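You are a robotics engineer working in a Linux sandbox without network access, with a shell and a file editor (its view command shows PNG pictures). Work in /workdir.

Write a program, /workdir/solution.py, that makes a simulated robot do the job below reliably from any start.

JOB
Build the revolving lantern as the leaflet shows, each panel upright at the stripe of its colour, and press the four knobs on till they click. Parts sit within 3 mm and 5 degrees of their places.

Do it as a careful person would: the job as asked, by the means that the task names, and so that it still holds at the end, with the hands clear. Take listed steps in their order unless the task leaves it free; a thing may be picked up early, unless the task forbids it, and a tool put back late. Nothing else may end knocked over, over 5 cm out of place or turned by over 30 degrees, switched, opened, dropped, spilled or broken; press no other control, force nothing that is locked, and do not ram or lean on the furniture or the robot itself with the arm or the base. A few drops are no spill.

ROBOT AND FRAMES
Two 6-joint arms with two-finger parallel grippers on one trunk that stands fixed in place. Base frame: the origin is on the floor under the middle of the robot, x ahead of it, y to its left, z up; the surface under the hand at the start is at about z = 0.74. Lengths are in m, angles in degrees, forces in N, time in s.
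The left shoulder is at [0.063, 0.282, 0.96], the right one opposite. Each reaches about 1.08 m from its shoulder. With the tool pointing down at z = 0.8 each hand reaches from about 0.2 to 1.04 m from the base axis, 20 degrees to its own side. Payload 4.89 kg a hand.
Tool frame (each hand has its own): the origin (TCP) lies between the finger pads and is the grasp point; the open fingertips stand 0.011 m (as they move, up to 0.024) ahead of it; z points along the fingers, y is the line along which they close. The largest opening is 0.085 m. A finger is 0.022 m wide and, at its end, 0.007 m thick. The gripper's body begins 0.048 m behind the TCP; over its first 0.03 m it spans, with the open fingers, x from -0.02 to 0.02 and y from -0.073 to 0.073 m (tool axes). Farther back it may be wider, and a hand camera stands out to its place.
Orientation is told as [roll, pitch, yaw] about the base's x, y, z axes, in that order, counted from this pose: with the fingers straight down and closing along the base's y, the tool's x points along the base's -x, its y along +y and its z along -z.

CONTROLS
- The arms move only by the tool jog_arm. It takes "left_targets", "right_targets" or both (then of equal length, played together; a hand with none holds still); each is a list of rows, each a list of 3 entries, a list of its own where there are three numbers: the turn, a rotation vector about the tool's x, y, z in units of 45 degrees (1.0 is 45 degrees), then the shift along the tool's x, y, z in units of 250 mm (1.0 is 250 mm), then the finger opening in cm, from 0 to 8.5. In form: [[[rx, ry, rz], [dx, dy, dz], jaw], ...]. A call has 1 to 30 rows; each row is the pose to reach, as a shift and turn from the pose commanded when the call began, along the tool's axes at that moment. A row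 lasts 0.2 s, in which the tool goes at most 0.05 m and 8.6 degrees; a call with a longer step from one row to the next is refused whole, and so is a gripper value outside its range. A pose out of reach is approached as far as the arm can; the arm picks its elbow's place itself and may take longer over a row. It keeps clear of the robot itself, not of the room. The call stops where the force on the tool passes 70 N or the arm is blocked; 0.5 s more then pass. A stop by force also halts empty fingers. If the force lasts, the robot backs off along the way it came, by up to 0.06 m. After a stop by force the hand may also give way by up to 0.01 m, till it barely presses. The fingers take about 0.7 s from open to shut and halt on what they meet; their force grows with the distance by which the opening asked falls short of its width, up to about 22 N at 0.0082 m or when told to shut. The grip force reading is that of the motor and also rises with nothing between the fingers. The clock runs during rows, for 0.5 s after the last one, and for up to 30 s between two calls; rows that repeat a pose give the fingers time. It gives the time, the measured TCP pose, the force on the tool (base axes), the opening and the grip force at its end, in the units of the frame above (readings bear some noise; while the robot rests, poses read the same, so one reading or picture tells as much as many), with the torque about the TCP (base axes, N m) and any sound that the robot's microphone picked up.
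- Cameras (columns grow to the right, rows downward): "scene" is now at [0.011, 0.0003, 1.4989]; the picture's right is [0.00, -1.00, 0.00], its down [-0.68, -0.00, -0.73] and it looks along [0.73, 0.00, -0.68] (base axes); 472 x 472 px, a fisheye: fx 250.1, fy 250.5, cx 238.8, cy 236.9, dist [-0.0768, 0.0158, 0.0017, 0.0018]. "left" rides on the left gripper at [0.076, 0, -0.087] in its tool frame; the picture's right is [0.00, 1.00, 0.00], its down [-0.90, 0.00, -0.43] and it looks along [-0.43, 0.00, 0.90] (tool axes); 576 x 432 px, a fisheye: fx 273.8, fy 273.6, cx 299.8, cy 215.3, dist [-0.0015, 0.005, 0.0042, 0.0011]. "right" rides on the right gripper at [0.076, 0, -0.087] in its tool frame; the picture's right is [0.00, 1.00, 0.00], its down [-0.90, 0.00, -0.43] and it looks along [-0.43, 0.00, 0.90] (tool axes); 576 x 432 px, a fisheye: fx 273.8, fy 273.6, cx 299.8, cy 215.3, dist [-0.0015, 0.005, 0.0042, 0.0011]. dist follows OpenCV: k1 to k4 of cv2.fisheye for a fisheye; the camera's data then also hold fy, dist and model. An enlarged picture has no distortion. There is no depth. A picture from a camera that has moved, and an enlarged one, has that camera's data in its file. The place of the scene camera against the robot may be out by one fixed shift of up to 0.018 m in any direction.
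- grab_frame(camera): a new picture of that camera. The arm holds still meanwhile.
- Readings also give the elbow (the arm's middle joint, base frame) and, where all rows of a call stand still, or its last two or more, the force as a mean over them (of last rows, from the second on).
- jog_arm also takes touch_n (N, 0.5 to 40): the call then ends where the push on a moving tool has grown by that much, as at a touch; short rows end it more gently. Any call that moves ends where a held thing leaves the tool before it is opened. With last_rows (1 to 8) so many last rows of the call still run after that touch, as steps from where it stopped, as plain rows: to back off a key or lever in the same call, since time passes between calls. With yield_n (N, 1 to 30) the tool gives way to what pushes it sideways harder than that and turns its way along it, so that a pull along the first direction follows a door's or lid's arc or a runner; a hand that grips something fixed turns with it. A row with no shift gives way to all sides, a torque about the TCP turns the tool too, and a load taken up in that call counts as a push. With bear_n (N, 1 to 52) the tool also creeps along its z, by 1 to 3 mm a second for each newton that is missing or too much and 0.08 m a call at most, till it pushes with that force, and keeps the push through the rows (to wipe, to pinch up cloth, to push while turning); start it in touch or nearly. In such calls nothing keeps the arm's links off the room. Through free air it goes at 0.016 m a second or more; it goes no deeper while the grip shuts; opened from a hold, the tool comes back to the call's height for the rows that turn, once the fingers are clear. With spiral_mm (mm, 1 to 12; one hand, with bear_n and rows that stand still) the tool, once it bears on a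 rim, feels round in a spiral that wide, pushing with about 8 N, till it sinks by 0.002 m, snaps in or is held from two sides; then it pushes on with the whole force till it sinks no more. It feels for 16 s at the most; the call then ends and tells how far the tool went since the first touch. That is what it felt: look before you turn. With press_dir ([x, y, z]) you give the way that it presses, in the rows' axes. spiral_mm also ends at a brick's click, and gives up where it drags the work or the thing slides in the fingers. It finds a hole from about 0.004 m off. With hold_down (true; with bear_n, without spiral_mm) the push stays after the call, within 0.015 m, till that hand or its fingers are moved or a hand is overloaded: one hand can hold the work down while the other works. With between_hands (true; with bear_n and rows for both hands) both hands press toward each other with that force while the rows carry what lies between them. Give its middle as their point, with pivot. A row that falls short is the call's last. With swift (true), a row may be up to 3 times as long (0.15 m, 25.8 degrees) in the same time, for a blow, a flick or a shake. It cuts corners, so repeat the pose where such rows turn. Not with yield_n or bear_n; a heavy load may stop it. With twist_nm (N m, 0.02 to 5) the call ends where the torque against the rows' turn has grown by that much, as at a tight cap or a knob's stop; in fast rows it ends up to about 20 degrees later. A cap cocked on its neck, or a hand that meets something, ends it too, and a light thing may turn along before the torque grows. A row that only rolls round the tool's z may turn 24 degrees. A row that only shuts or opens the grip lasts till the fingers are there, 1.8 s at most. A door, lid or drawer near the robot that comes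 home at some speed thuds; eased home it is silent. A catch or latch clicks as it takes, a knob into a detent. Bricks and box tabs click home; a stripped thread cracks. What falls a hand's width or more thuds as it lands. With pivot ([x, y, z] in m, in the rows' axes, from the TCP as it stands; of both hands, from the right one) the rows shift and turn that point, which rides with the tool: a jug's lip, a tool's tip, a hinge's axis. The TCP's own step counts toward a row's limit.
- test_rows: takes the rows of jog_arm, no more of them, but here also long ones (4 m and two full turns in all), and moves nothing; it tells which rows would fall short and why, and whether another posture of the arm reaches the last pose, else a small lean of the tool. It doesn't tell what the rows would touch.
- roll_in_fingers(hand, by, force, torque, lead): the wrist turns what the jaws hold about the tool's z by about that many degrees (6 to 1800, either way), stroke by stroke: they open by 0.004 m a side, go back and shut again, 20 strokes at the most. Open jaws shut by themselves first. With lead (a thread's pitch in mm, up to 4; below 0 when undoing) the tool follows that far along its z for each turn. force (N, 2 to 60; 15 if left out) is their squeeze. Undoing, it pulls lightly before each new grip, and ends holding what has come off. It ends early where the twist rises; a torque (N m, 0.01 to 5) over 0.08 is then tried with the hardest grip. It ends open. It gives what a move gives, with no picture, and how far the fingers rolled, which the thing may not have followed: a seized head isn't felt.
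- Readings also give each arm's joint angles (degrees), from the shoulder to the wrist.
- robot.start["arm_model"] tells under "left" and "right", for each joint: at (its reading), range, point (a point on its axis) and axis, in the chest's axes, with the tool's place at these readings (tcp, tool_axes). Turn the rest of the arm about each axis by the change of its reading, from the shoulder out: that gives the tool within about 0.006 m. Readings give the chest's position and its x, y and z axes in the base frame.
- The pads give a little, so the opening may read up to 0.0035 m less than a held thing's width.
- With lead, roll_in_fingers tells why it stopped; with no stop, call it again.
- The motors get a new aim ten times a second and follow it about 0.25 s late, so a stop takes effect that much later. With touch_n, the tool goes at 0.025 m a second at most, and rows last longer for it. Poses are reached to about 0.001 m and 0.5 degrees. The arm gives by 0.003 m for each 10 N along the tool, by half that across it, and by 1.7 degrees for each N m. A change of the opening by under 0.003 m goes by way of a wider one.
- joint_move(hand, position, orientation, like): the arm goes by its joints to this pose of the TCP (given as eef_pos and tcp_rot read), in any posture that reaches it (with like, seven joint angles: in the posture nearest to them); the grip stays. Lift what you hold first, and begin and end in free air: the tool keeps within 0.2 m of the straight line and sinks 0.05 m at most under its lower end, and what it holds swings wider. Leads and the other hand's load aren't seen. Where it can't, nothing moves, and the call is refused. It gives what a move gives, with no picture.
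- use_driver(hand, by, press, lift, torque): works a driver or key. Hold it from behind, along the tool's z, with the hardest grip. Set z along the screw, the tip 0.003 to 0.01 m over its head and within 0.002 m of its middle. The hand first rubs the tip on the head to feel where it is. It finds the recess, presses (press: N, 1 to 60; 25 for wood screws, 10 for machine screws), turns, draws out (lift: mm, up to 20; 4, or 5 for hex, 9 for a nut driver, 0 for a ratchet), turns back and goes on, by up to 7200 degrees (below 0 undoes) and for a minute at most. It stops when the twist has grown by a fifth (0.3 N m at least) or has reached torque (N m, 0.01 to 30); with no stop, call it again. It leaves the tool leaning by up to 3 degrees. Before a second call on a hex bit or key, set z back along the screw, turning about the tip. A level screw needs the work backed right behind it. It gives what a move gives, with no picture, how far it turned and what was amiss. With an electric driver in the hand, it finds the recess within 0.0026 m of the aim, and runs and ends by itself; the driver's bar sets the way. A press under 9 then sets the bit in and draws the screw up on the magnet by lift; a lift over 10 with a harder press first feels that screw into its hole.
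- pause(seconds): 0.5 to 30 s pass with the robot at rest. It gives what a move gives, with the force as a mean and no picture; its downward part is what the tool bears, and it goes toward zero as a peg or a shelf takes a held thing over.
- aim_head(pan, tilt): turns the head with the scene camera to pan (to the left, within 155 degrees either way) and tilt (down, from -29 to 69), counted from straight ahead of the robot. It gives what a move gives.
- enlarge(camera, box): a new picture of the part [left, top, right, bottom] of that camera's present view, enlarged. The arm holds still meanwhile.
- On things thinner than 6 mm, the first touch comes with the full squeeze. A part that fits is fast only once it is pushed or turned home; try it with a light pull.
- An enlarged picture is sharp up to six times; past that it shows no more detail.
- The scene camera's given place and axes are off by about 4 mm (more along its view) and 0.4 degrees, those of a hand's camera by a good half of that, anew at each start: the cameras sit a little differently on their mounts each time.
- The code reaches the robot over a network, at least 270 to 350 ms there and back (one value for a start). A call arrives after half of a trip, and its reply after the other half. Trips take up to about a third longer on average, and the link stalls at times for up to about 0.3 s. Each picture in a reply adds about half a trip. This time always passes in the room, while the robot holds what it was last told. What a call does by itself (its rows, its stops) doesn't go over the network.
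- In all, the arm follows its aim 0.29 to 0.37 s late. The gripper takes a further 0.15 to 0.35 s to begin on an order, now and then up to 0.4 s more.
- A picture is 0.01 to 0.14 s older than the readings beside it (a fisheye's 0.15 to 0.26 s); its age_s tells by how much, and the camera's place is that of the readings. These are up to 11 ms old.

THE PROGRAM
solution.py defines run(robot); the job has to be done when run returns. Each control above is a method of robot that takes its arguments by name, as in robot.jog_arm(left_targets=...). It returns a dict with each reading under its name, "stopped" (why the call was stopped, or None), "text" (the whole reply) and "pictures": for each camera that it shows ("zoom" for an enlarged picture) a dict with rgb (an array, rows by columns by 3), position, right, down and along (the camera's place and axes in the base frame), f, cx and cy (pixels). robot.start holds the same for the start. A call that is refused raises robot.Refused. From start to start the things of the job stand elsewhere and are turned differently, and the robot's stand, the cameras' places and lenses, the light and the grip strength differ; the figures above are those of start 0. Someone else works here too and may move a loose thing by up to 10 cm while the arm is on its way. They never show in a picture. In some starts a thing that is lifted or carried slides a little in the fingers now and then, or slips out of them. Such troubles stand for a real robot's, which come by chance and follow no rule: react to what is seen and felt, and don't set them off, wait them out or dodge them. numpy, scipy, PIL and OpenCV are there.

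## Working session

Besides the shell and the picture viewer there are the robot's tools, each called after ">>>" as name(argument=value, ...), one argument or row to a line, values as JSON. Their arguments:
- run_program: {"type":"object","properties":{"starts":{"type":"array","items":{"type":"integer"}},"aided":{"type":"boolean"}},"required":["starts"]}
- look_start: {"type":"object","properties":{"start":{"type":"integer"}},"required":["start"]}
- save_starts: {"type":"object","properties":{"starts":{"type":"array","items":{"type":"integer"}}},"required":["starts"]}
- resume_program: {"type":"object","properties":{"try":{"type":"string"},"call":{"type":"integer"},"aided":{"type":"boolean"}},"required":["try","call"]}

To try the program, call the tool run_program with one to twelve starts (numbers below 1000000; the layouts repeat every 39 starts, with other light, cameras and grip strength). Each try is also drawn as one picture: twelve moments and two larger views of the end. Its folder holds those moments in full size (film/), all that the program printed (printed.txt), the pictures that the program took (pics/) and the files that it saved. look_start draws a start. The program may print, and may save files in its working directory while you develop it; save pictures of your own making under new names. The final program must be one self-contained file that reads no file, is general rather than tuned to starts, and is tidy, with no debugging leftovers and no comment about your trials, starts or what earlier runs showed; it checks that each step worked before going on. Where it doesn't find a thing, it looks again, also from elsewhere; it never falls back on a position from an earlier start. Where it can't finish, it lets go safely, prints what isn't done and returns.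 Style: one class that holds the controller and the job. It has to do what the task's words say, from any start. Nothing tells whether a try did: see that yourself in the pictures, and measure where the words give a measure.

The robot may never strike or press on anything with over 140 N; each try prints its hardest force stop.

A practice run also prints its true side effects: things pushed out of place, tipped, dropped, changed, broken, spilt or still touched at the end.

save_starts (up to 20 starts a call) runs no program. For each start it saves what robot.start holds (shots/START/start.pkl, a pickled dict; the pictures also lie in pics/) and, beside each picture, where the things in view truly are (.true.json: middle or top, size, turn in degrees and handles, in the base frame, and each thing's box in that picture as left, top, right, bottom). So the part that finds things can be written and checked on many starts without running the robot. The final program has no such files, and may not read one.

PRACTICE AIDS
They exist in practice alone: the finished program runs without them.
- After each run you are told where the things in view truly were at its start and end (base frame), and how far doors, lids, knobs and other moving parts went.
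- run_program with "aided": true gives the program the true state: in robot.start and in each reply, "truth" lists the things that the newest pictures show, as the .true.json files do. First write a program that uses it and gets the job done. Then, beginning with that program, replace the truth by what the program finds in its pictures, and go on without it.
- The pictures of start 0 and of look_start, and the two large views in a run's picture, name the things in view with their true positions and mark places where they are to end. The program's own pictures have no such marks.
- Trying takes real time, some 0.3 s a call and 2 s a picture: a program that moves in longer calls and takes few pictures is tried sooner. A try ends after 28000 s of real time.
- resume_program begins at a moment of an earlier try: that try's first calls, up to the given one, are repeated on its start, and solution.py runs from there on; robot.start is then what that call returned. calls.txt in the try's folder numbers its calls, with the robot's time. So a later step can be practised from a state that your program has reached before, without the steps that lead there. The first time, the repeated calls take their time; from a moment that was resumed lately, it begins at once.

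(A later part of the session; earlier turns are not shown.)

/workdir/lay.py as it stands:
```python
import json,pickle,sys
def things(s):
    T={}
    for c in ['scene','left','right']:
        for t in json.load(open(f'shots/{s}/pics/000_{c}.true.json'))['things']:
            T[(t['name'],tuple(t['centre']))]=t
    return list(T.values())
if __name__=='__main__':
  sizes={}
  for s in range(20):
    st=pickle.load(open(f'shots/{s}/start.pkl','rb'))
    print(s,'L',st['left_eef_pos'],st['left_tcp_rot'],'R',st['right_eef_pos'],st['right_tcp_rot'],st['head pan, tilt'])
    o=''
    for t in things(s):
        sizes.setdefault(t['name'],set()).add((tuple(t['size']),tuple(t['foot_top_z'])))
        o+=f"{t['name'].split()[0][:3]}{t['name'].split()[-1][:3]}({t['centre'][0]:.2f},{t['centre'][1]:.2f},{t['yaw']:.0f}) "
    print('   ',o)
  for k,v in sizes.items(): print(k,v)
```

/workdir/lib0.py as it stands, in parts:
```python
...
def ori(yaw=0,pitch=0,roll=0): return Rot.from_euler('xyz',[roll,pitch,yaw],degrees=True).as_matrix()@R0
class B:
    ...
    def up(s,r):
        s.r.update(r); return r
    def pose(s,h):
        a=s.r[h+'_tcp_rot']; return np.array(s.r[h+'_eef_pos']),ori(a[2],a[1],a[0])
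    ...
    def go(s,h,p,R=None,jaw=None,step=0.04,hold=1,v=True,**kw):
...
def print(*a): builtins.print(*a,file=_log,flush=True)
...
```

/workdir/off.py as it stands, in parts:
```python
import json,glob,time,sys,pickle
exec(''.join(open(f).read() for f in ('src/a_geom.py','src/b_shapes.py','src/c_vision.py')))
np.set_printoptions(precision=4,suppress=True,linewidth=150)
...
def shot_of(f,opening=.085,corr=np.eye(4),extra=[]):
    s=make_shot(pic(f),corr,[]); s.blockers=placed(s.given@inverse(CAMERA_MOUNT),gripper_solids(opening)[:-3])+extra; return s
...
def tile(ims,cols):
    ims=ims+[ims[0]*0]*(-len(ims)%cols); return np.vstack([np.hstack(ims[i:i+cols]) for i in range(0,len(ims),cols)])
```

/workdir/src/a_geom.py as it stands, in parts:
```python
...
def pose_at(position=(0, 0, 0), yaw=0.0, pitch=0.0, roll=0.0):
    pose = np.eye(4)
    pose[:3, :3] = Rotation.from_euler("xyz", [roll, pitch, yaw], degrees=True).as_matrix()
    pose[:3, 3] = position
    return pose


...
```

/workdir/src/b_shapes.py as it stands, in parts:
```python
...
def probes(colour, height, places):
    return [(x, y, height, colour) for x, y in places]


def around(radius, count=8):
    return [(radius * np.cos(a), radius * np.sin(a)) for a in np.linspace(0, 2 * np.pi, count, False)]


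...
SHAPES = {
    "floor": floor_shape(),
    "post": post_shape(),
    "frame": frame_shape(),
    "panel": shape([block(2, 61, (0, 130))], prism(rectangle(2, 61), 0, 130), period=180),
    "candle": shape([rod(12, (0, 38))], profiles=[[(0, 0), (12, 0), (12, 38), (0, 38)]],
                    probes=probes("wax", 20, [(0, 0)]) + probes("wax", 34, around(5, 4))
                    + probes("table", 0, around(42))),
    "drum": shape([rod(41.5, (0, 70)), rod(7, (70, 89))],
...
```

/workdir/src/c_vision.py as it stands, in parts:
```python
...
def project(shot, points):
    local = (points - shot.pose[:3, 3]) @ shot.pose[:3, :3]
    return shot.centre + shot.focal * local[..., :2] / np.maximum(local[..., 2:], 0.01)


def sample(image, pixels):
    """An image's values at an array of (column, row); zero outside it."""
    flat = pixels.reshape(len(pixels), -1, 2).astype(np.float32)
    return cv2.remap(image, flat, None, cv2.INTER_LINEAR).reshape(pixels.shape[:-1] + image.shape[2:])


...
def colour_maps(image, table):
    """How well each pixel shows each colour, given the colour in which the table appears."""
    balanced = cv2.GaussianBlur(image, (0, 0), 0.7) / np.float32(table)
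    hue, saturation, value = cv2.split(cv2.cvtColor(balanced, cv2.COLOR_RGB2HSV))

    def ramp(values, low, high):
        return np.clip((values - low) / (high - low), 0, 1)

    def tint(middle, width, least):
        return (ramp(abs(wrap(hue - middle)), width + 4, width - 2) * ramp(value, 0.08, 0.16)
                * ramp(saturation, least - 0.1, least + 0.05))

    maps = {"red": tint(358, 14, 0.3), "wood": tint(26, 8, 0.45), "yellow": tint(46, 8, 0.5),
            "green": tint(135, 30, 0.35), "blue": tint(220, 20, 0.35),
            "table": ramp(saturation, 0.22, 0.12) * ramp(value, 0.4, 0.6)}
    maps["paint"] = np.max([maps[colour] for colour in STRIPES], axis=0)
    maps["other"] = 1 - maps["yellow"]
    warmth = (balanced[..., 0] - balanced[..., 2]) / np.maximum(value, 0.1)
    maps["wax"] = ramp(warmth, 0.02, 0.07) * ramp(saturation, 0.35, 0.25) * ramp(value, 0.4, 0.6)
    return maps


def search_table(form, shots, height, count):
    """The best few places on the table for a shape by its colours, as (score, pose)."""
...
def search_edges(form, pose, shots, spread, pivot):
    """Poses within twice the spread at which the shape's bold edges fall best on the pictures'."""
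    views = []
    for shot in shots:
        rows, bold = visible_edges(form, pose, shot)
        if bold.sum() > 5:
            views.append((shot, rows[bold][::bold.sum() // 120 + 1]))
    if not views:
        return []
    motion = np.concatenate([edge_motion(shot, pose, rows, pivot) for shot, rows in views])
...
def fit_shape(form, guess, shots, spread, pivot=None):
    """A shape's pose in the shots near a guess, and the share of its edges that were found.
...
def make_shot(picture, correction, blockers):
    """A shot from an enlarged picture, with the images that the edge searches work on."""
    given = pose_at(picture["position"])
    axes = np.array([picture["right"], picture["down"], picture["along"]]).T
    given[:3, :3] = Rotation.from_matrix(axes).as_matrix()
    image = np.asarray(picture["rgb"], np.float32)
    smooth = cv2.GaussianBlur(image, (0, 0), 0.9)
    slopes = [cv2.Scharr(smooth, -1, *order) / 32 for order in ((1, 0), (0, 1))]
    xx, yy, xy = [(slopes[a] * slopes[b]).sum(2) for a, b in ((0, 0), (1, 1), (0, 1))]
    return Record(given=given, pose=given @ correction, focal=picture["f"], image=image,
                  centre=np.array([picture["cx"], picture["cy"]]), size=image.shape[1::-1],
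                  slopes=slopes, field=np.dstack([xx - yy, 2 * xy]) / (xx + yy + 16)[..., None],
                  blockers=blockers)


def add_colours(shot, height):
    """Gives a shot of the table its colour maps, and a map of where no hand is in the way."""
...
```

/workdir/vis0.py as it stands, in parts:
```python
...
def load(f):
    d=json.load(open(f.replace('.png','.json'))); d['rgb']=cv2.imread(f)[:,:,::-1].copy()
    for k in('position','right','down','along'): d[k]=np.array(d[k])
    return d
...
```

```bash
cd /workdir; cat > t2.py <<'EOF'
exec(open('off.py').read())
from lay import things
ims=[]
for s in (2,3,9,11,15,17):
    S=[shot_of(f'runs/007_start{s}/pics/{k:03d}_zoom.png') for k in (4,10)]
    c=[t for t in things(s) if t['name']=='stub candle'][0]['centre']
    for x in S:
        add_colours(x,.74); u=project(x,np.array(c)).astype(int)
        cr=lambda a:cv2.getRectSubPix(np.ascontiguousarray(a,dtype=np.float32),(60,60),(float(u[0]),float(u[1])))
        im=cr(x.image); top=sample(x.image,project(x,np.array([[c[0],c[1]+.004,.778]])))[0]; tb=np.median(im.reshape(-1,3),0)
        print(s,top.round(),tb.round(),(top/tb).round(2))
        ims.append(np.vstack([im[:,:,::-1],np.dstack([cr(x.colours['wax'])*255]*3)]))
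cv2.imwrite('pics/m.png',cv2.resize(np.hstack(ims).astype(np.uint8),None,fx=2.2,fy=2.2,interpolation=cv2.INTER_CUBIC))
EOF
python3 t2.py
```

```text
2 [231. 226. 195.] [172. 177. 161.] [1.34 1.27 1.22]
2 [229. 224. 194.] [162. 166. 151.] [1.41 1.35 1.29]
3 [233. 226. 198.] [182. 185. 167.] [1.28 1.23 1.19]
3 [223. 217. 188.] [174. 177. 159.] [1.28 1.22 1.18]
9 [0. 0. 0.] [186. 193. 176.] [0. 0. 0.]
9 [255. 255. 237.] [216. 224. 204.] [1.18 1.14 1.16]
11 [242. 234. 205.] [200. 202. 184.] [1.21 1.16 1.12]
11 [255. 255. 233.] [224. 226. 207.] [1.14 1.13 1.13]
15 [242. 238. 213.] [202. 205. 186.] [1.2  1.16 1.14]
15 [249. 243. 219.] [203. 206. 186.] [1.22 1.18 1.17]
17 [61. 61. 55.] [173. 182. 170.] [0.35 0.34 0.32]
17 [224. 225. 203.] [178. 189. 180.] [1.26 1.19 1.13]
```

View /workdir/pics/m.png

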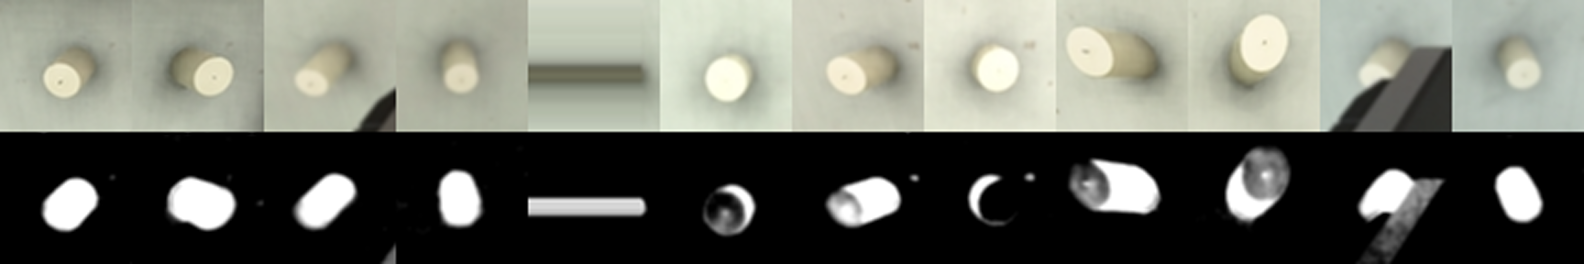

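```bash
cd /workdir; python3 - <<'EOF'
s=open('src/c_vision.py').read()
old=s[s.index('    warmth = (balanced'):s.index('    return maps')]
new='''    nearby = cv2.blur(balanced * maps["table"][..., None], (45, 45))
    contrast = balanced * cv2.blur(maps["table"], (45, 45))[..., None] / (nearby + 1e-4)
    warm = ramp(contrast[..., 0] - contrast[..., 2], 0.03, 0.07)
    maps["wax"] = (np.maximum(warm, ramp(contrast.mean(2), 1.05, 1.11))
                   * ramp(saturation, 0.33, 0.25) * ramp(value, 0.5, 0.65))
    maps["bare"] = maps["table"] * (1 - maps["wax"])
'''
open('src/c_vision.py','w').write(s.replace(old,new))
s=open('src/b_shapes.py').read()
s=s.replace('''probes=probes("wax", 20, [(0, 0)]) + probes("wax", 34, around(5, 4))
                    + probes("table", 0, around(42))),''','''probes=probes("wax", 20, around(5, 4)) + probes("wax", 38, around(7, 6))
                    + probes("bare", 19, around(28))),''')
open('src/b_shapes.py','w').write(s)
EOF
cat > t1.py <<'EOF'
exec(open('off.py').read())
from lay import things
names={'candle':'stub candle','drum':'picture drum','knob':'corner knob','frame':'top frame','post block':'grooved post','rack':'panel','floor':'lantern floor'}
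for s in (2,3,9,11,15,17):
    S=[shot_of(f'runs/007_start{s}/pics/{k:03d}_zoom.png') for k in (2,4,8,10)]
    for x in S: add_colours(x,.74)
    o=f'{s}:'
    for k,n in names.items():
        T=[t for t in things(s) if t['name'].endswith(n)]; P=np.array([t['centre'][:2] for t in T]).reshape(-1,2)
        if k in('post block','rack'): P=P.mean(0)[None]
        t0=time.time(); F=search_table(SHAPES[k],S,.74,{'knob':5,'candle':4}.get(k,1))
        if k=='rack': F.append((F[0][0],F[0][1]@pose_at(yaw=90)))
        o+=f' | {k}'
        for sc,p in F:
            fs=[fit_shape(SHAPES[k],p,[x],(5,5,0,0,0,3 if SHAPES[k].period else 0)) for x in S]; ms=[f.match for f in fs if f.match>0]
            f=max(fs,key=lambda f:f.match); p=f.pose
            o+=f" {sc:.2f}/{np.mean(ms or 0):.2f}/{(np.linalg.norm(P-p[:2,3],axis=1).min()*1000 if len(P) else 0):.0f}"
    print(o)
EOF
time python3 t1.py
```

```text
2: | candle 0.97/0.69/3 0.83/0.38/893 0.82/0.38/875 0.82/0.37/867 | drum 0.97/0.87/9 | knob 0.98/0.99/4 0.97/1.00/1 0.97/1.00/2 0.96/1.00/2 0.65/0.55/138 | frame 0.97/0.91/3 | post block 0.86/0.88/4 | rack 0.77/0.79/7 0.77/0.65/11 | floor 0.81/0.94/0
3: | candle 0.96/0.73/3 0.86/0.26/249 0.85/0.32/404 0.85/0.26/230 | drum 0.97/0.77/7 | knob 0.98/1.00/4 0.97/1.00/2 0.97/1.00/3 0.96/1.00/4 0.73/0.51/193 | frame 0.96/0.96/2 | post block 0.85/0.86/3 | rack 0.71/0.78/1 0.71/0.59/13 | floor 0.72/0.89/0
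9: | candle 0.99/0.71/6 0.86/0.42/1239 0.85/0.36/1245 0.85/0.04/373 | drum 0.96/0.88/3 | knob 0.99/0.99/2 0.98/1.00/3 0.98/1.00/3 0.98/1.00/3 0.61/0.33/130 | frame 0.95/0.97/5 | post block 0.86/0.91/3 | rack 0.63/0.63/15 0.63/0.64/10 | floor 0.68/0.95/0
11: | candle 0.98/0.76/7 0.86/0.29/1174 0.85/0.24/460 0.85/0.23/429 | drum 0.97/0.83/8 | knob 0.99/1.00/1 0.99/1.00/2 0.99/1.00/2 0.99/1.00/1 0.65/0.57/215 | frame 0.97/0.97/4 | post block 0.87/0.88/1 | rack 0.69/0.74/1 0.69/0.63/15 | floor 0.77/0.88/0
15: | candle 0.98/0.79/6 0.86/0.42/1117 0.83/0.32/1102 0.82/0.51/1125 | drum 0.98/0.77/6 | knob 0.98/1.00/3 0.98/1.00/3 0.95/1.00/4 0.94/1.00/7 0.77/0.50/401 | frame 0.96/0.98/7 | post block 0.84/0.86/5 | rack 0.76/0.81/5 0.76/0.62/15 | floor 0.73/0.91/0
17: | candle 0.99/0.70/9 0.86/0.24/1058 0.85/0.21/298 0.85/0.20/281 | drum 0.98/0.89/1 | knob 0.99/1.00/3 0.98/0.96/4 0.98/1.00/1 0.97/1.00/3 0.74/0.54/165 | frame 0.97/0.98/3 | post block 0.86/0.90/3 | rack 0.72/0.82/1 0.72/0.64/12 | floor 0.78/0.86/0
real	1m6.024s
user	1m2.960s
sys	0m1.050s
```

```bash
cd /workdir; cat > t3.py <<'EOF'
exec(open('off.py').read())
ims=[]
for s in range(20):
    st=pickle.load(open(f'shots/{s}/start.pkl','rb')); d=st['pictures']['scene']
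    A=np.array([d['right'],d['down'],d['along']]); 
    def pr(P):
        q=(P-d['position'])@A.T; r=np.hypot(q[...,0],q[...,1]); th=np.arctan2(r,q[...,2]); k=d['dist']
        t=th*(1+k[0]*th**2+k[1]*th**4+k[2]*th**6+k[3]*th**8); return (q[...,:2]*(t/r)[...,None]*d['f']+[d['cx'],d['cy']]).astype(np.float32)
    xs=np.arange(1.45,.5,-.005); ys=np.arange(.85,-.85,-.005); G=np.stack(np.meshgrid(xs,ys,[.74],indexing='ij'),-1)[:,:,0]
    im=cv2.remap(d['rgb'],pr(G),None,cv2.INTER_CUBIC)[:,:,::-1].copy()
    for x in (.6,.8,1.0,1.1,1.2): im[int(round((1.45-x)/.005)),::2]=(255,0,0)
    for y in (-.6,-.3,0,.3,.6): im[::2,int(round((.85-y)/.005))]=(255,0,0)
    cv2.putText(im,str(s),(2,14),0,.5,(0,0,255),2); ims.append(im)
cv2.imwrite('pics/m.png',tile(ims,5))
EOF
python3 t3.py
```

```text
(no output)
```

View /workdir/pics/m.png

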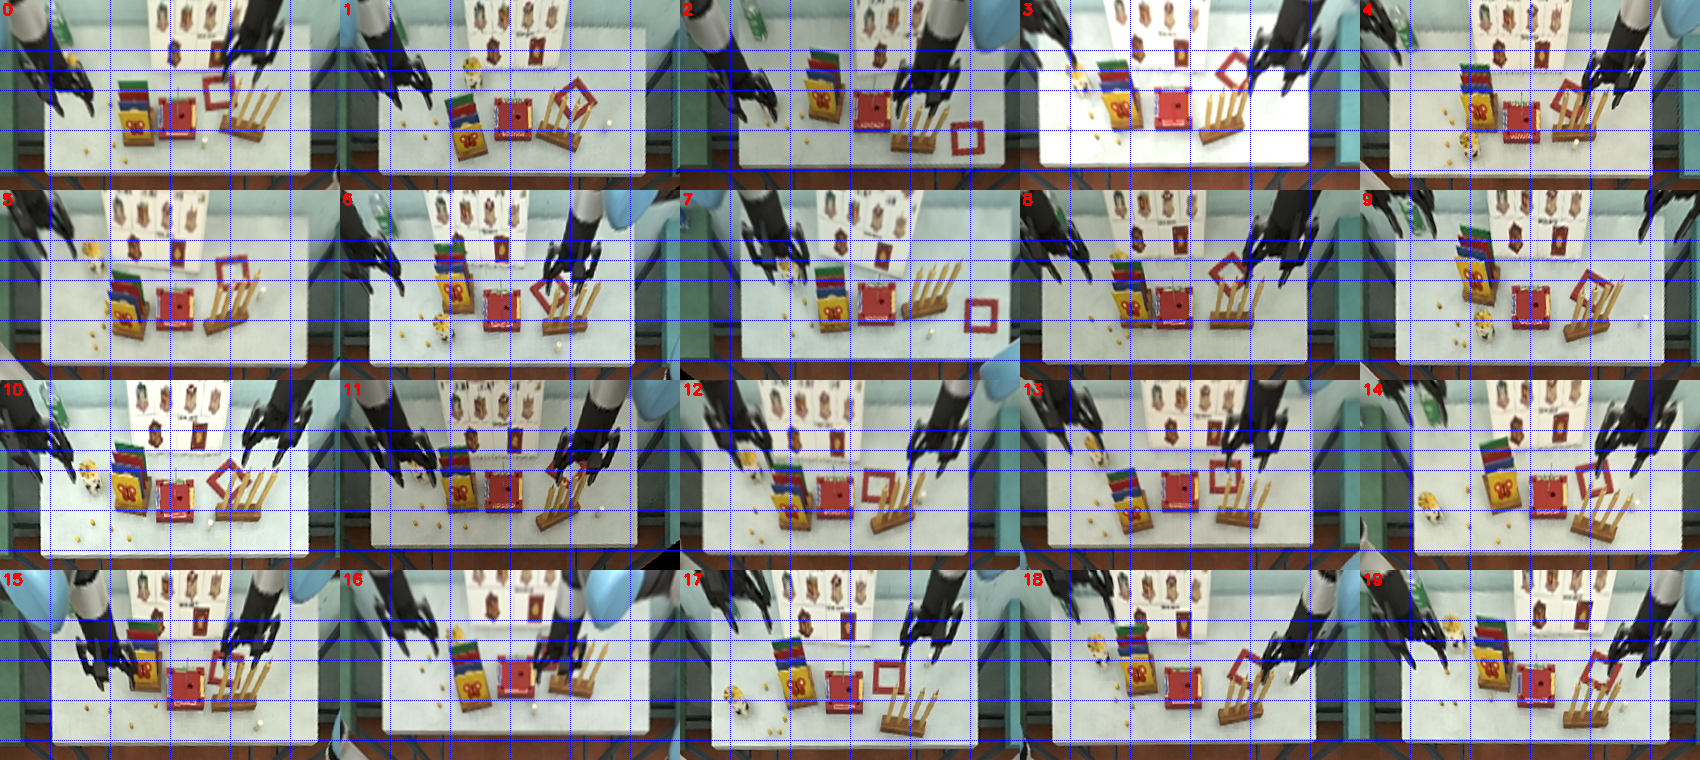

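```bash
cd /workdir; cat lib0.py > solution.py; cat >> solution.py <<'EOF'
def run(robot):
    b=B(robot); rng=np.random.default_rng(0)
    P0=np.array([0.85,-0.05,0.98])
    b.go('right',P0,ori(0),jaw=3,hold=4,v=False)
    b.up(robot.pause(seconds=1)); P0=b.pose('right')[0]*1000; cmd=P0.copy(); R=ori(0)
    def mv(offs,**kw):
        nonlocal cmd
        rows=[[[0,0,0],(R.T@np.array(o)/250).tolist(),3] for o in offs]
        b.up(robot.jog_arm(right_targets=rows,**kw)); cmd=cmd+offs[-1]
        return b.pose('right')[0]*1000-cmd
    def test(name,f,n=10,**kw):
        E=np.array([mv(f(k),**kw) for k in range(n)])
        print(name,'mean',E.mean(0).round(2),'std',E.std(0).round(2)); print('   ',E[:,0].round(1),E[:,1].round(1))
    rd=lambda k:np.r_[rng.uniform(-1,1,2),(-1)**k*4]
    def lin(d,n,h=0): return [d*min(1,j/n) for j in range(1,n+1+h)]
    test('lin4',lambda k:lin(rd(k),4))
    test('lin4 hold4',lambda k:lin(rd(k),4,4))
    test('lin4 touch',lambda k:lin(rd(k),4),touch_n=5)
    test('lin12',lambda k:lin(rd(k),12))
    def ease(d,n): return [d*(1-(1-j/n)**3) for j in range(1,n+1)]
    test('ease10',lambda k:ease(rd(k),10))
    test('ease10 big',lambda k:ease(rd(k)*10,10))
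    test('lin big touch',lambda k:lin(rd(k)*[0,0,5],10),touch_n=5)
    test('x0.2',lambda k:[np.array([.2,0,0])],12)
    test('y0.2',lambda k:[np.array([0,.2,0])],12)
    test('small',lambda k:[np.r_[rng.uniform(-.7,.7,2),0]],12)
EOF
```

```text
(no output)
```

>>> run_program(
  starts=[0],
)

```text
start 0: the program ran to its end; ended at 231 s after 108 calls; force stops 0; side effects: none; picture: runs/008_start0/film.png
truly, at the start (base frame, m): stub candle middle [0.705, -0.151, 0.759], turned 117.0 degrees; picture drum middle [1.027, 0.469, 0.784], turned 104.0 degrees; grooved post middle [0.799, -0.258, 0.836], turned -105.0 degrees; grooved post middle [0.785, -0.308, 0.836], turned -105.0 degrees; grooved post middle [0.771, -0.358, 0.836], turned -105.0 degrees; grooved post middle [0.757, -0.408, 0.836], turned -105.0 degrees; red blossom panel middle [0.808, 0.167, 0.813], turned -90.0 degrees; yellow butterfly panel middle [0.724, 0.166, 0.813], turned -90.0 degrees; green lotus panel middle [0.85, 0.167, 0.813], turned -90.0 degrees; blue moon panel middle [0.766, 0.167, 0.813], turned -90.0 degrees; top frame middle [0.969, -0.231, 0.744], turned -84.0 degrees; corner knob middle [0.632, 0.235, 0.752], turned 111.0 degrees; corner knob middle [0.683, 0.429, 0.752], turned -81.0 degrees; corner knob middle [0.914, 0.31, 0.752], turned 56.0 degrees; corner knob middle [0.712, 0.293, 0.752], turned 76.0 degrees; post block middle [0.778, -0.333, 0.755], turned -105.0 degrees
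truly, at the end (base frame, m): stub candle middle [0.705, -0.151, 0.759], turned 117.0 degrees; picture drum middle [1.027, 0.469, 0.784], turned 104.0 degrees; grooved post middle [0.799, -0.258, 0.836], turned -105.0 degrees; grooved post middle [0.785, -0.308, 0.836], turned -105.0 degrees; grooved post middle [0.771, -0.358, 0.836], turned -105.0 degrees; grooved post middle [0.757, -0.408, 0.836], turned -105.0 degrees; red blossom panel middle [0.808, 0.167, 0.813], turned -90.0 degrees; yellow butterfly panel middle [0.724, 0.166, 0.813], turned -90.0 degrees; green lotus panel middle [0.85, 0.167, 0.813], turned -90.0 degrees; blue moon panel middle [0.766, 0.167, 0.813], turned -90.0 degrees; top frame middle [0.969, -0.231, 0.744], turned -84.0 degrees; corner knob middle [0.632, 0.235, 0.752], turned 111.0 degrees; corner knob middle [0.683, 0.429, 0.752], turned -81.0 degrees; corner knob middle [0.914, 0.31, 0.752], turned 56.0 degrees; corner knob middle [0.712, 0.293, 0.752], turned 76.0 degrees; lantern floor middle [0.825, -0.02, 0.808], turned -90.0 degrees
```

```bash
cd /workdir; D=$(ls -d runs/* | tail -1); cat $D/log.txt
```

```text
lin4 mean [-1.39  0.61  0.39] std [0.39 0.4  0.48]
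    [-1.4 -0.6 -1.2 -1.3 -1.6 -1.  -1.7 -1.5 -2.  -1.6] [-0.1  0.8  1.   0.3  1.3  0.8  0.4  0.7  0.8  0.1]
lin4 hold4 mean [-1.14  0.6   0.13] std [0.49 0.38 0.34]
    [-2.  -1.6 -0.8 -0.7 -1.1 -1.6 -1.1 -1.1 -1.3 -0.1] [ 0.8  0.4 -0.4  0.8  0.5  0.8  0.5  0.8  1.1  0.6]
lin4 touch mean [-1.06  0.49  0.27] std [0.41 0.39 0.52]
    [-1.4 -1.5 -1.6 -1.2 -1.3 -1.2 -1.  -0.6 -0.7 -0.2] [0.8 0.2 0.4 1.1 0.2 1.1 0.  0.8 0.2 0.1]
lin12 mean [-1.11  0.48  0.16] std [0.5  0.25 0.43]
    [-1.2 -0.4 -0.2 -1.2 -2.  -1.2 -1.7 -0.7 -1.1 -1.3] [0.8 0.5 0.4 0.8 0.  0.2 0.5 0.3 0.6 0.6]
ease10 mean [-1.04  0.43  0.27] std [0.31 0.36 0.3 ]
    [-0.9 -1.2 -1.1 -0.8 -0.9 -0.9 -1.  -0.5 -1.6 -1.4] [ 0.7  0.1  0.8  0.7  0.2  1.   0.7  0.2  0.3 -0.2]
ease10 big mean [ -3.96  -0.72 -10.09] std [0.84 0.61 2.32]
    [-3.  -2.6 -4.3 -3.2 -3.8 -4.1 -4.  -4.4 -5.8 -4.4] [ 0.4 -0.4 -0.6 -1.1 -0.8 -0.7 -0.4 -0.6 -2.2 -0.9]
lin big touch mean [ -4.04  -0.87 -11.17] std [0.34 0.31 0.33]
    [-4.5 -3.7 -4.4 -3.9 -4.5 -4.1 -4.1 -3.5 -4.2 -3.7] [-0.8 -1.  -1.1 -0.8 -0.7 -0.9 -1.  -1.2 -0.1 -1.2]
x0.2 mean [ -3.75  -1.33 -11.09] std [0.31 0.08 0.1 ]
    [-3.8 -4.  -4.2 -3.5 -3.7 -3.9 -3.1 -3.4 -3.6 -3.8 -4.  -4.2] [-1.2 -1.2 -1.2 -1.4 -1.3 -1.3 -1.4 -1.4 -1.4 -1.4 -1.4 -1.4]
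y0.2 mean [ -4.03  -0.85 -11.16] std [0.2  0.38 0.14]
    [-4.1 -4.1 -4.1 -4.1 -4.1 -4.1 -4.1 -3.4 -4.1 -4.2 -4.1 -4.1] [-0.4 -0.6 -0.8 -1.  -1.2 -1.4 -1.6 -0.8 -0.9 -0.2 -0.6 -0.8]
small mean [ -3.7   -0.65 -11.11] std [0.4  0.41 0.3 ]
    [-4.2 -3.4 -3.2 -4.1 -3.7 -3.9 -3.4 -4.2 -3.8 -4.3 -3.  -3.3] [-0.9 -0.4 -1.  -1.5 -0.9 -0.6 -0.8 -0.  -0.5  0.1 -0.7 -0.5]
```

```bash
cd /workdir && ls && cat src/a_geom.py
```

```text
ba0.py
ba1.py
c0.npy
c1.npz
exp_survey.py
g1.py
g2.py
lay.py
lib0.py
mont.py
off.py
pics
runs
shots
solution.py
src
start0
t1.py
t2.py
t3.py
vis0.py
"""Builds the revolving lantern with a two-armed robot.

The hand cameras are first calibrated on the lantern's floor. Then each part is found by its
colour, measured by fitting its edges, picked up, measured again in the hand, put in by touch and
checked in its place. Lengths are in metres and angles in degrees; the tables of shapes are in
millimetres. A pose is a 4 x 4 matrix.
"""
from itertools import product
from types import SimpleNamespace as Record

import cv2
import numpy as np
from scipy.optimize import least_squares
from scipy.spatial.transform import Rotation

MM = 0.001
X, Y, Z = np.eye(3)
HANDS = ("left", "right")
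OTHER = {"left": "right", "right": "left"}
SIDE = {"left": 1, "right": -1}


# ---------------------------------------------------------------------------------------- poses

def pose_at(position=(0, 0, 0), yaw=0.0, pitch=0.0, roll=0.0):
    pose = np.eye(4)
    pose[:3, :3] = Rotation.from_euler("xyz", [roll, pitch, yaw], degrees=True).as_matrix()
    pose[:3, 3] = position
    return pose


def tool_at(position, yaw=0.0, pitch=0.0, roll=0.0):
    """The tool's pose for angles as the robot tells them: all zero is fingers down."""
    return pose_at(position, yaw, pitch, roll) @ np.diag([-1.0, 1.0, -1.0, 1.0])


def tool_angles(pose):
    """Yaw, pitch and roll of a tool's pose."""
    return Rotation.from_matrix(pose[:3, :3] * [-1, 1, -1]).as_euler("xyz", degrees=True)[::-1]


def nudge(step):
    """The pose for a shift and a rotation vector in radians; also for a stack of them."""
    step = np.asarray(step, float)
    pose = np.zeros(step.shape[:-1] + (4, 4))
    pose[..., :3, :3] = Rotation.from_rotvec(step[..., 3:]).as_matrix()
    pose[..., :3, 3] = step[..., :3]
    pose[..., 3, 3] = 1
    return pose


def shifted(pose, shift):
    moved = pose.copy()
    moved[:3, 3] += shift
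    return moved


def inverse(pose):
    return np.linalg.inv(pose)


def carry(pose, points):
    """Points of a frame, told in the frame in which its pose is given."""
    return np.asarray(points) @ pose[:3, :3].T + pose[:3, 3]


def unit(vectors):
    return vectors / np.maximum(np.linalg.norm(vectors, axis=-1, keepdims=True), 1e-12)


def wrap(angle, period=360.0):
    return (angle + period / 2) % period - period / 2


def yaw_of(pose):
    return np.degrees(np.arctan2(pose[1, 0], pose[0, 0]))


def lean_of(pose):
    return np.degrees(np.arccos(np.clip(pose[2, 2], -1, 1)))


def turn_between(first, second):
    return np.degrees(Rotation.from_matrix(first[:3, :3].T @ second[:3, :3]).magnitude())


def gap_between(first, second):
    return np.linalg.norm(first[:3, 3] - second[:3, 3])


# --------------------------------------------------------------------------------------- solids
# A solid is a box, or a cylinder along its z, given by its pose and its half sizes.

def block(x, y, z, is_round=False):
    """A solid from its three ranges in millimetres; a single number n stands for (-n, n)."""
    low, high = np.array([(-r, r) if np.isscalar(r) else r for r in (x, y, z)], float).T * MM
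    return Record(pose=pose_at((low + high) / 2), half=abs(high - low) / 2, is_round=is_round)


def rod(radius, z):
    return block(radius, radius, z, is_round=True)


def placed(pose, solids):
    return [Record(pose=pose @ s.pose, half=s.half, is_round=s.is_round) for s in solids]


def skeleton(solids, spacing=0.008):
    """Points along the edges of solids."""
    points = [np.zeros((0, 3))]
    for solid in solids:
        ticks = [np.linspace(-h, h, int(2 * h / spacing) + 2) for h in solid.half]
        if solid.is_round:
            angles = np.linspace(0, 2 * np.pi, 4 + int(4 * solid.half[0] / spacing), False)
            own = [(solid.half[0] * np.cos(a), solid.half[0] * np.sin(a), z)
                   for k, a in enumerate(angles)
                   for z in (ticks[2][[0, -1]] if k % 3 else ticks[2])]
        else:
            ends = [t[[0, -1]] for t in ticks]
            own = [p for k in range(3) for p in product(*ends[:k], ticks[k], *ends[k + 1:])]
        points.append(carry(solid.pose, own))
    return np.concatenate(points)


def distance(points, solids):
    """For each point the distance to the nearest solid; below zero inside one."""
    nearest = np.full(len(points), np.inf)
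    for solid in solids:
        local = (points - solid.pose[:3, 3]) @ solid.pose[:3, :3]
        out = abs(local) - solid.half
        if solid.is_round:
            out[:, 0] = np.hypot(local[:, 0], local[:, 1]) - solid.half[0]
            out[:, 1] = -np.inf
        outside = np.sqrt((np.maximum(out, 0) ** 2).sum(1))
        nearest = np.minimum(nearest, outside + np.minimum(out.max(1), 0))
    return nearest


def hidden(points, eye, solids, margin=0.0):
    """Which points lie behind a solid, grown by the margin, as seen from the eye."""
    behind = np.zeros(len(points), bool)
    for solid in solids:
        start = (eye - solid.pose[:3, 3]) @ solid.pose[:3, :3]
        ray = (points - eye) @ solid.pose[:3, :3] + 1e-12
        half = solid.half + margin
        near, far = (-half - start) / ray, (half - start) / ray
        enter, leave = np.minimum(near, far).max(1), np.maximum(near, far).min(1)
        if solid.is_round:
            square = (ray[:, :2] ** 2).sum(1)
            middle = -(ray[:, :2] @ start[:2]) / square
            chord = middle ** 2 - (start[:2] @ start[:2] - half[0] ** 2) / square
            chord = np.sqrt(np.maximum(chord, 0))
            enter, leave = np.maximum(enter, middle - chord), np.minimum(leave, middle + chord)
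        behind |= (enter < leave) & (enter < 1) & (enter > 0)
    return behind


# ---------------------------------------------------------------------------------------- robot

UPPER_ARM, FOREARM, WRIST_OFFSET, WRIST_LINK, TOOL_LENGTH = 0.425, 0.392, 0.134, 0.1, 0.242
WIDE_OPEN = 0.085
CAMERA_MOUNT = np.array([[0, -0.9028, -0.43, 0.076], [1, 0, 0, 0],
                         [0, -0.43, 0.9028, -0.087], [0, 0, 0, 1]])


def fingertip(opening):
    """How far the fingertips stand ahead of the TCP."""
    swing = (opening / 2 - 0.0055) / 0.0573
    return 0.0243 - 0.0573 * (1 - np.sqrt(1 - swing ** 2))


def gripper_solids(opening):
    """The gripper with its camera in the tool's frame; the first two solids are the pads."""
    half, tip = opening / 2 / MM, fingertip(opening) / MM
    finger = [(11, 0, 8, tip - 38, tip), (10, 8, 15, tip - 42, tip - 6),
              (14, 1, 33, tip - 58, tip - 38), (18, 1, 45 - half / 4, tip - 72, tip - 52)]
    solids = [block(x, (side * (half + inner), side * (half + outer)), (back, front))
              for x, inner, outer, back, front in finger for side in (1, -1)]
    return solids + [block(20, 65 + half / 4, (-95, -47)), rod(39, (-290, -93)),
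                     block((62, 100), 16, (-116, -78)), block((35, 70), 6, (-125, -98)),
                     block((-55, -28), 17, (-121, -78))]


def arm_posture(shoulder, side, pose):
    """How an arm with its elbow up holds the tool at a pose, or None if it cannot.

    Gives the arm's heading, the reach and wrist turn that are left, and the line of its links.
    """
    wrist = pose[:3, 3] - TOOL_LENGTH * pose[:3, 2]
    out = (wrist - shoulder)[:2]
    if np.hypot(*out) < 0.28:
        return None
    heading = np.arctan2(out[1], out[0]) + side * np.arcsin(WRIST_OFFSET / np.hypot(*out))
    ahead = np.array([np.cos(heading), np.sin(heading), 0])
    across = np.array([ahead[1], -ahead[0], 0])
    link = np.cross(across, pose[:3, 2])
    if np.linalg.norm(link) < 0.35:
        return None
    link, inward = unit(link), side * across
    forearm_end = wrist - WRIST_LINK * link - WRIST_OFFSET * inward
    span = np.linalg.norm(forearm_end - shoulder)
    turn = np.degrees(np.arccos(np.clip(-pose[:3, 0] @ link, -1, 1)))
    if span > UPPER_ARM + FOREARM - 0.003 or turn > 170:
        return None
    line = (forearm_end - shoulder) / span
    along = (UPPER_ARM ** 2 - FOREARM ** 2 + span ** 2) / (2 * span)
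    elbow = shoulder + along * line + np.sqrt(UPPER_ARM ** 2 - along ** 2) * np.cross(across, line)
    links = [shoulder + WRIST_OFFSET * inward, elbow + WRIST_OFFSET * inward, elbow, forearm_end,
             forearm_end + WRIST_OFFSET * inward, wrist]
    return Record(heading=np.degrees(heading), reach_left=UPPER_ARM + FOREARM - span,
                  turn_left=170 - turn,
                  links=np.concatenate([np.linspace(a, b, 6) for a, b in zip(links, links[1:])]))
```

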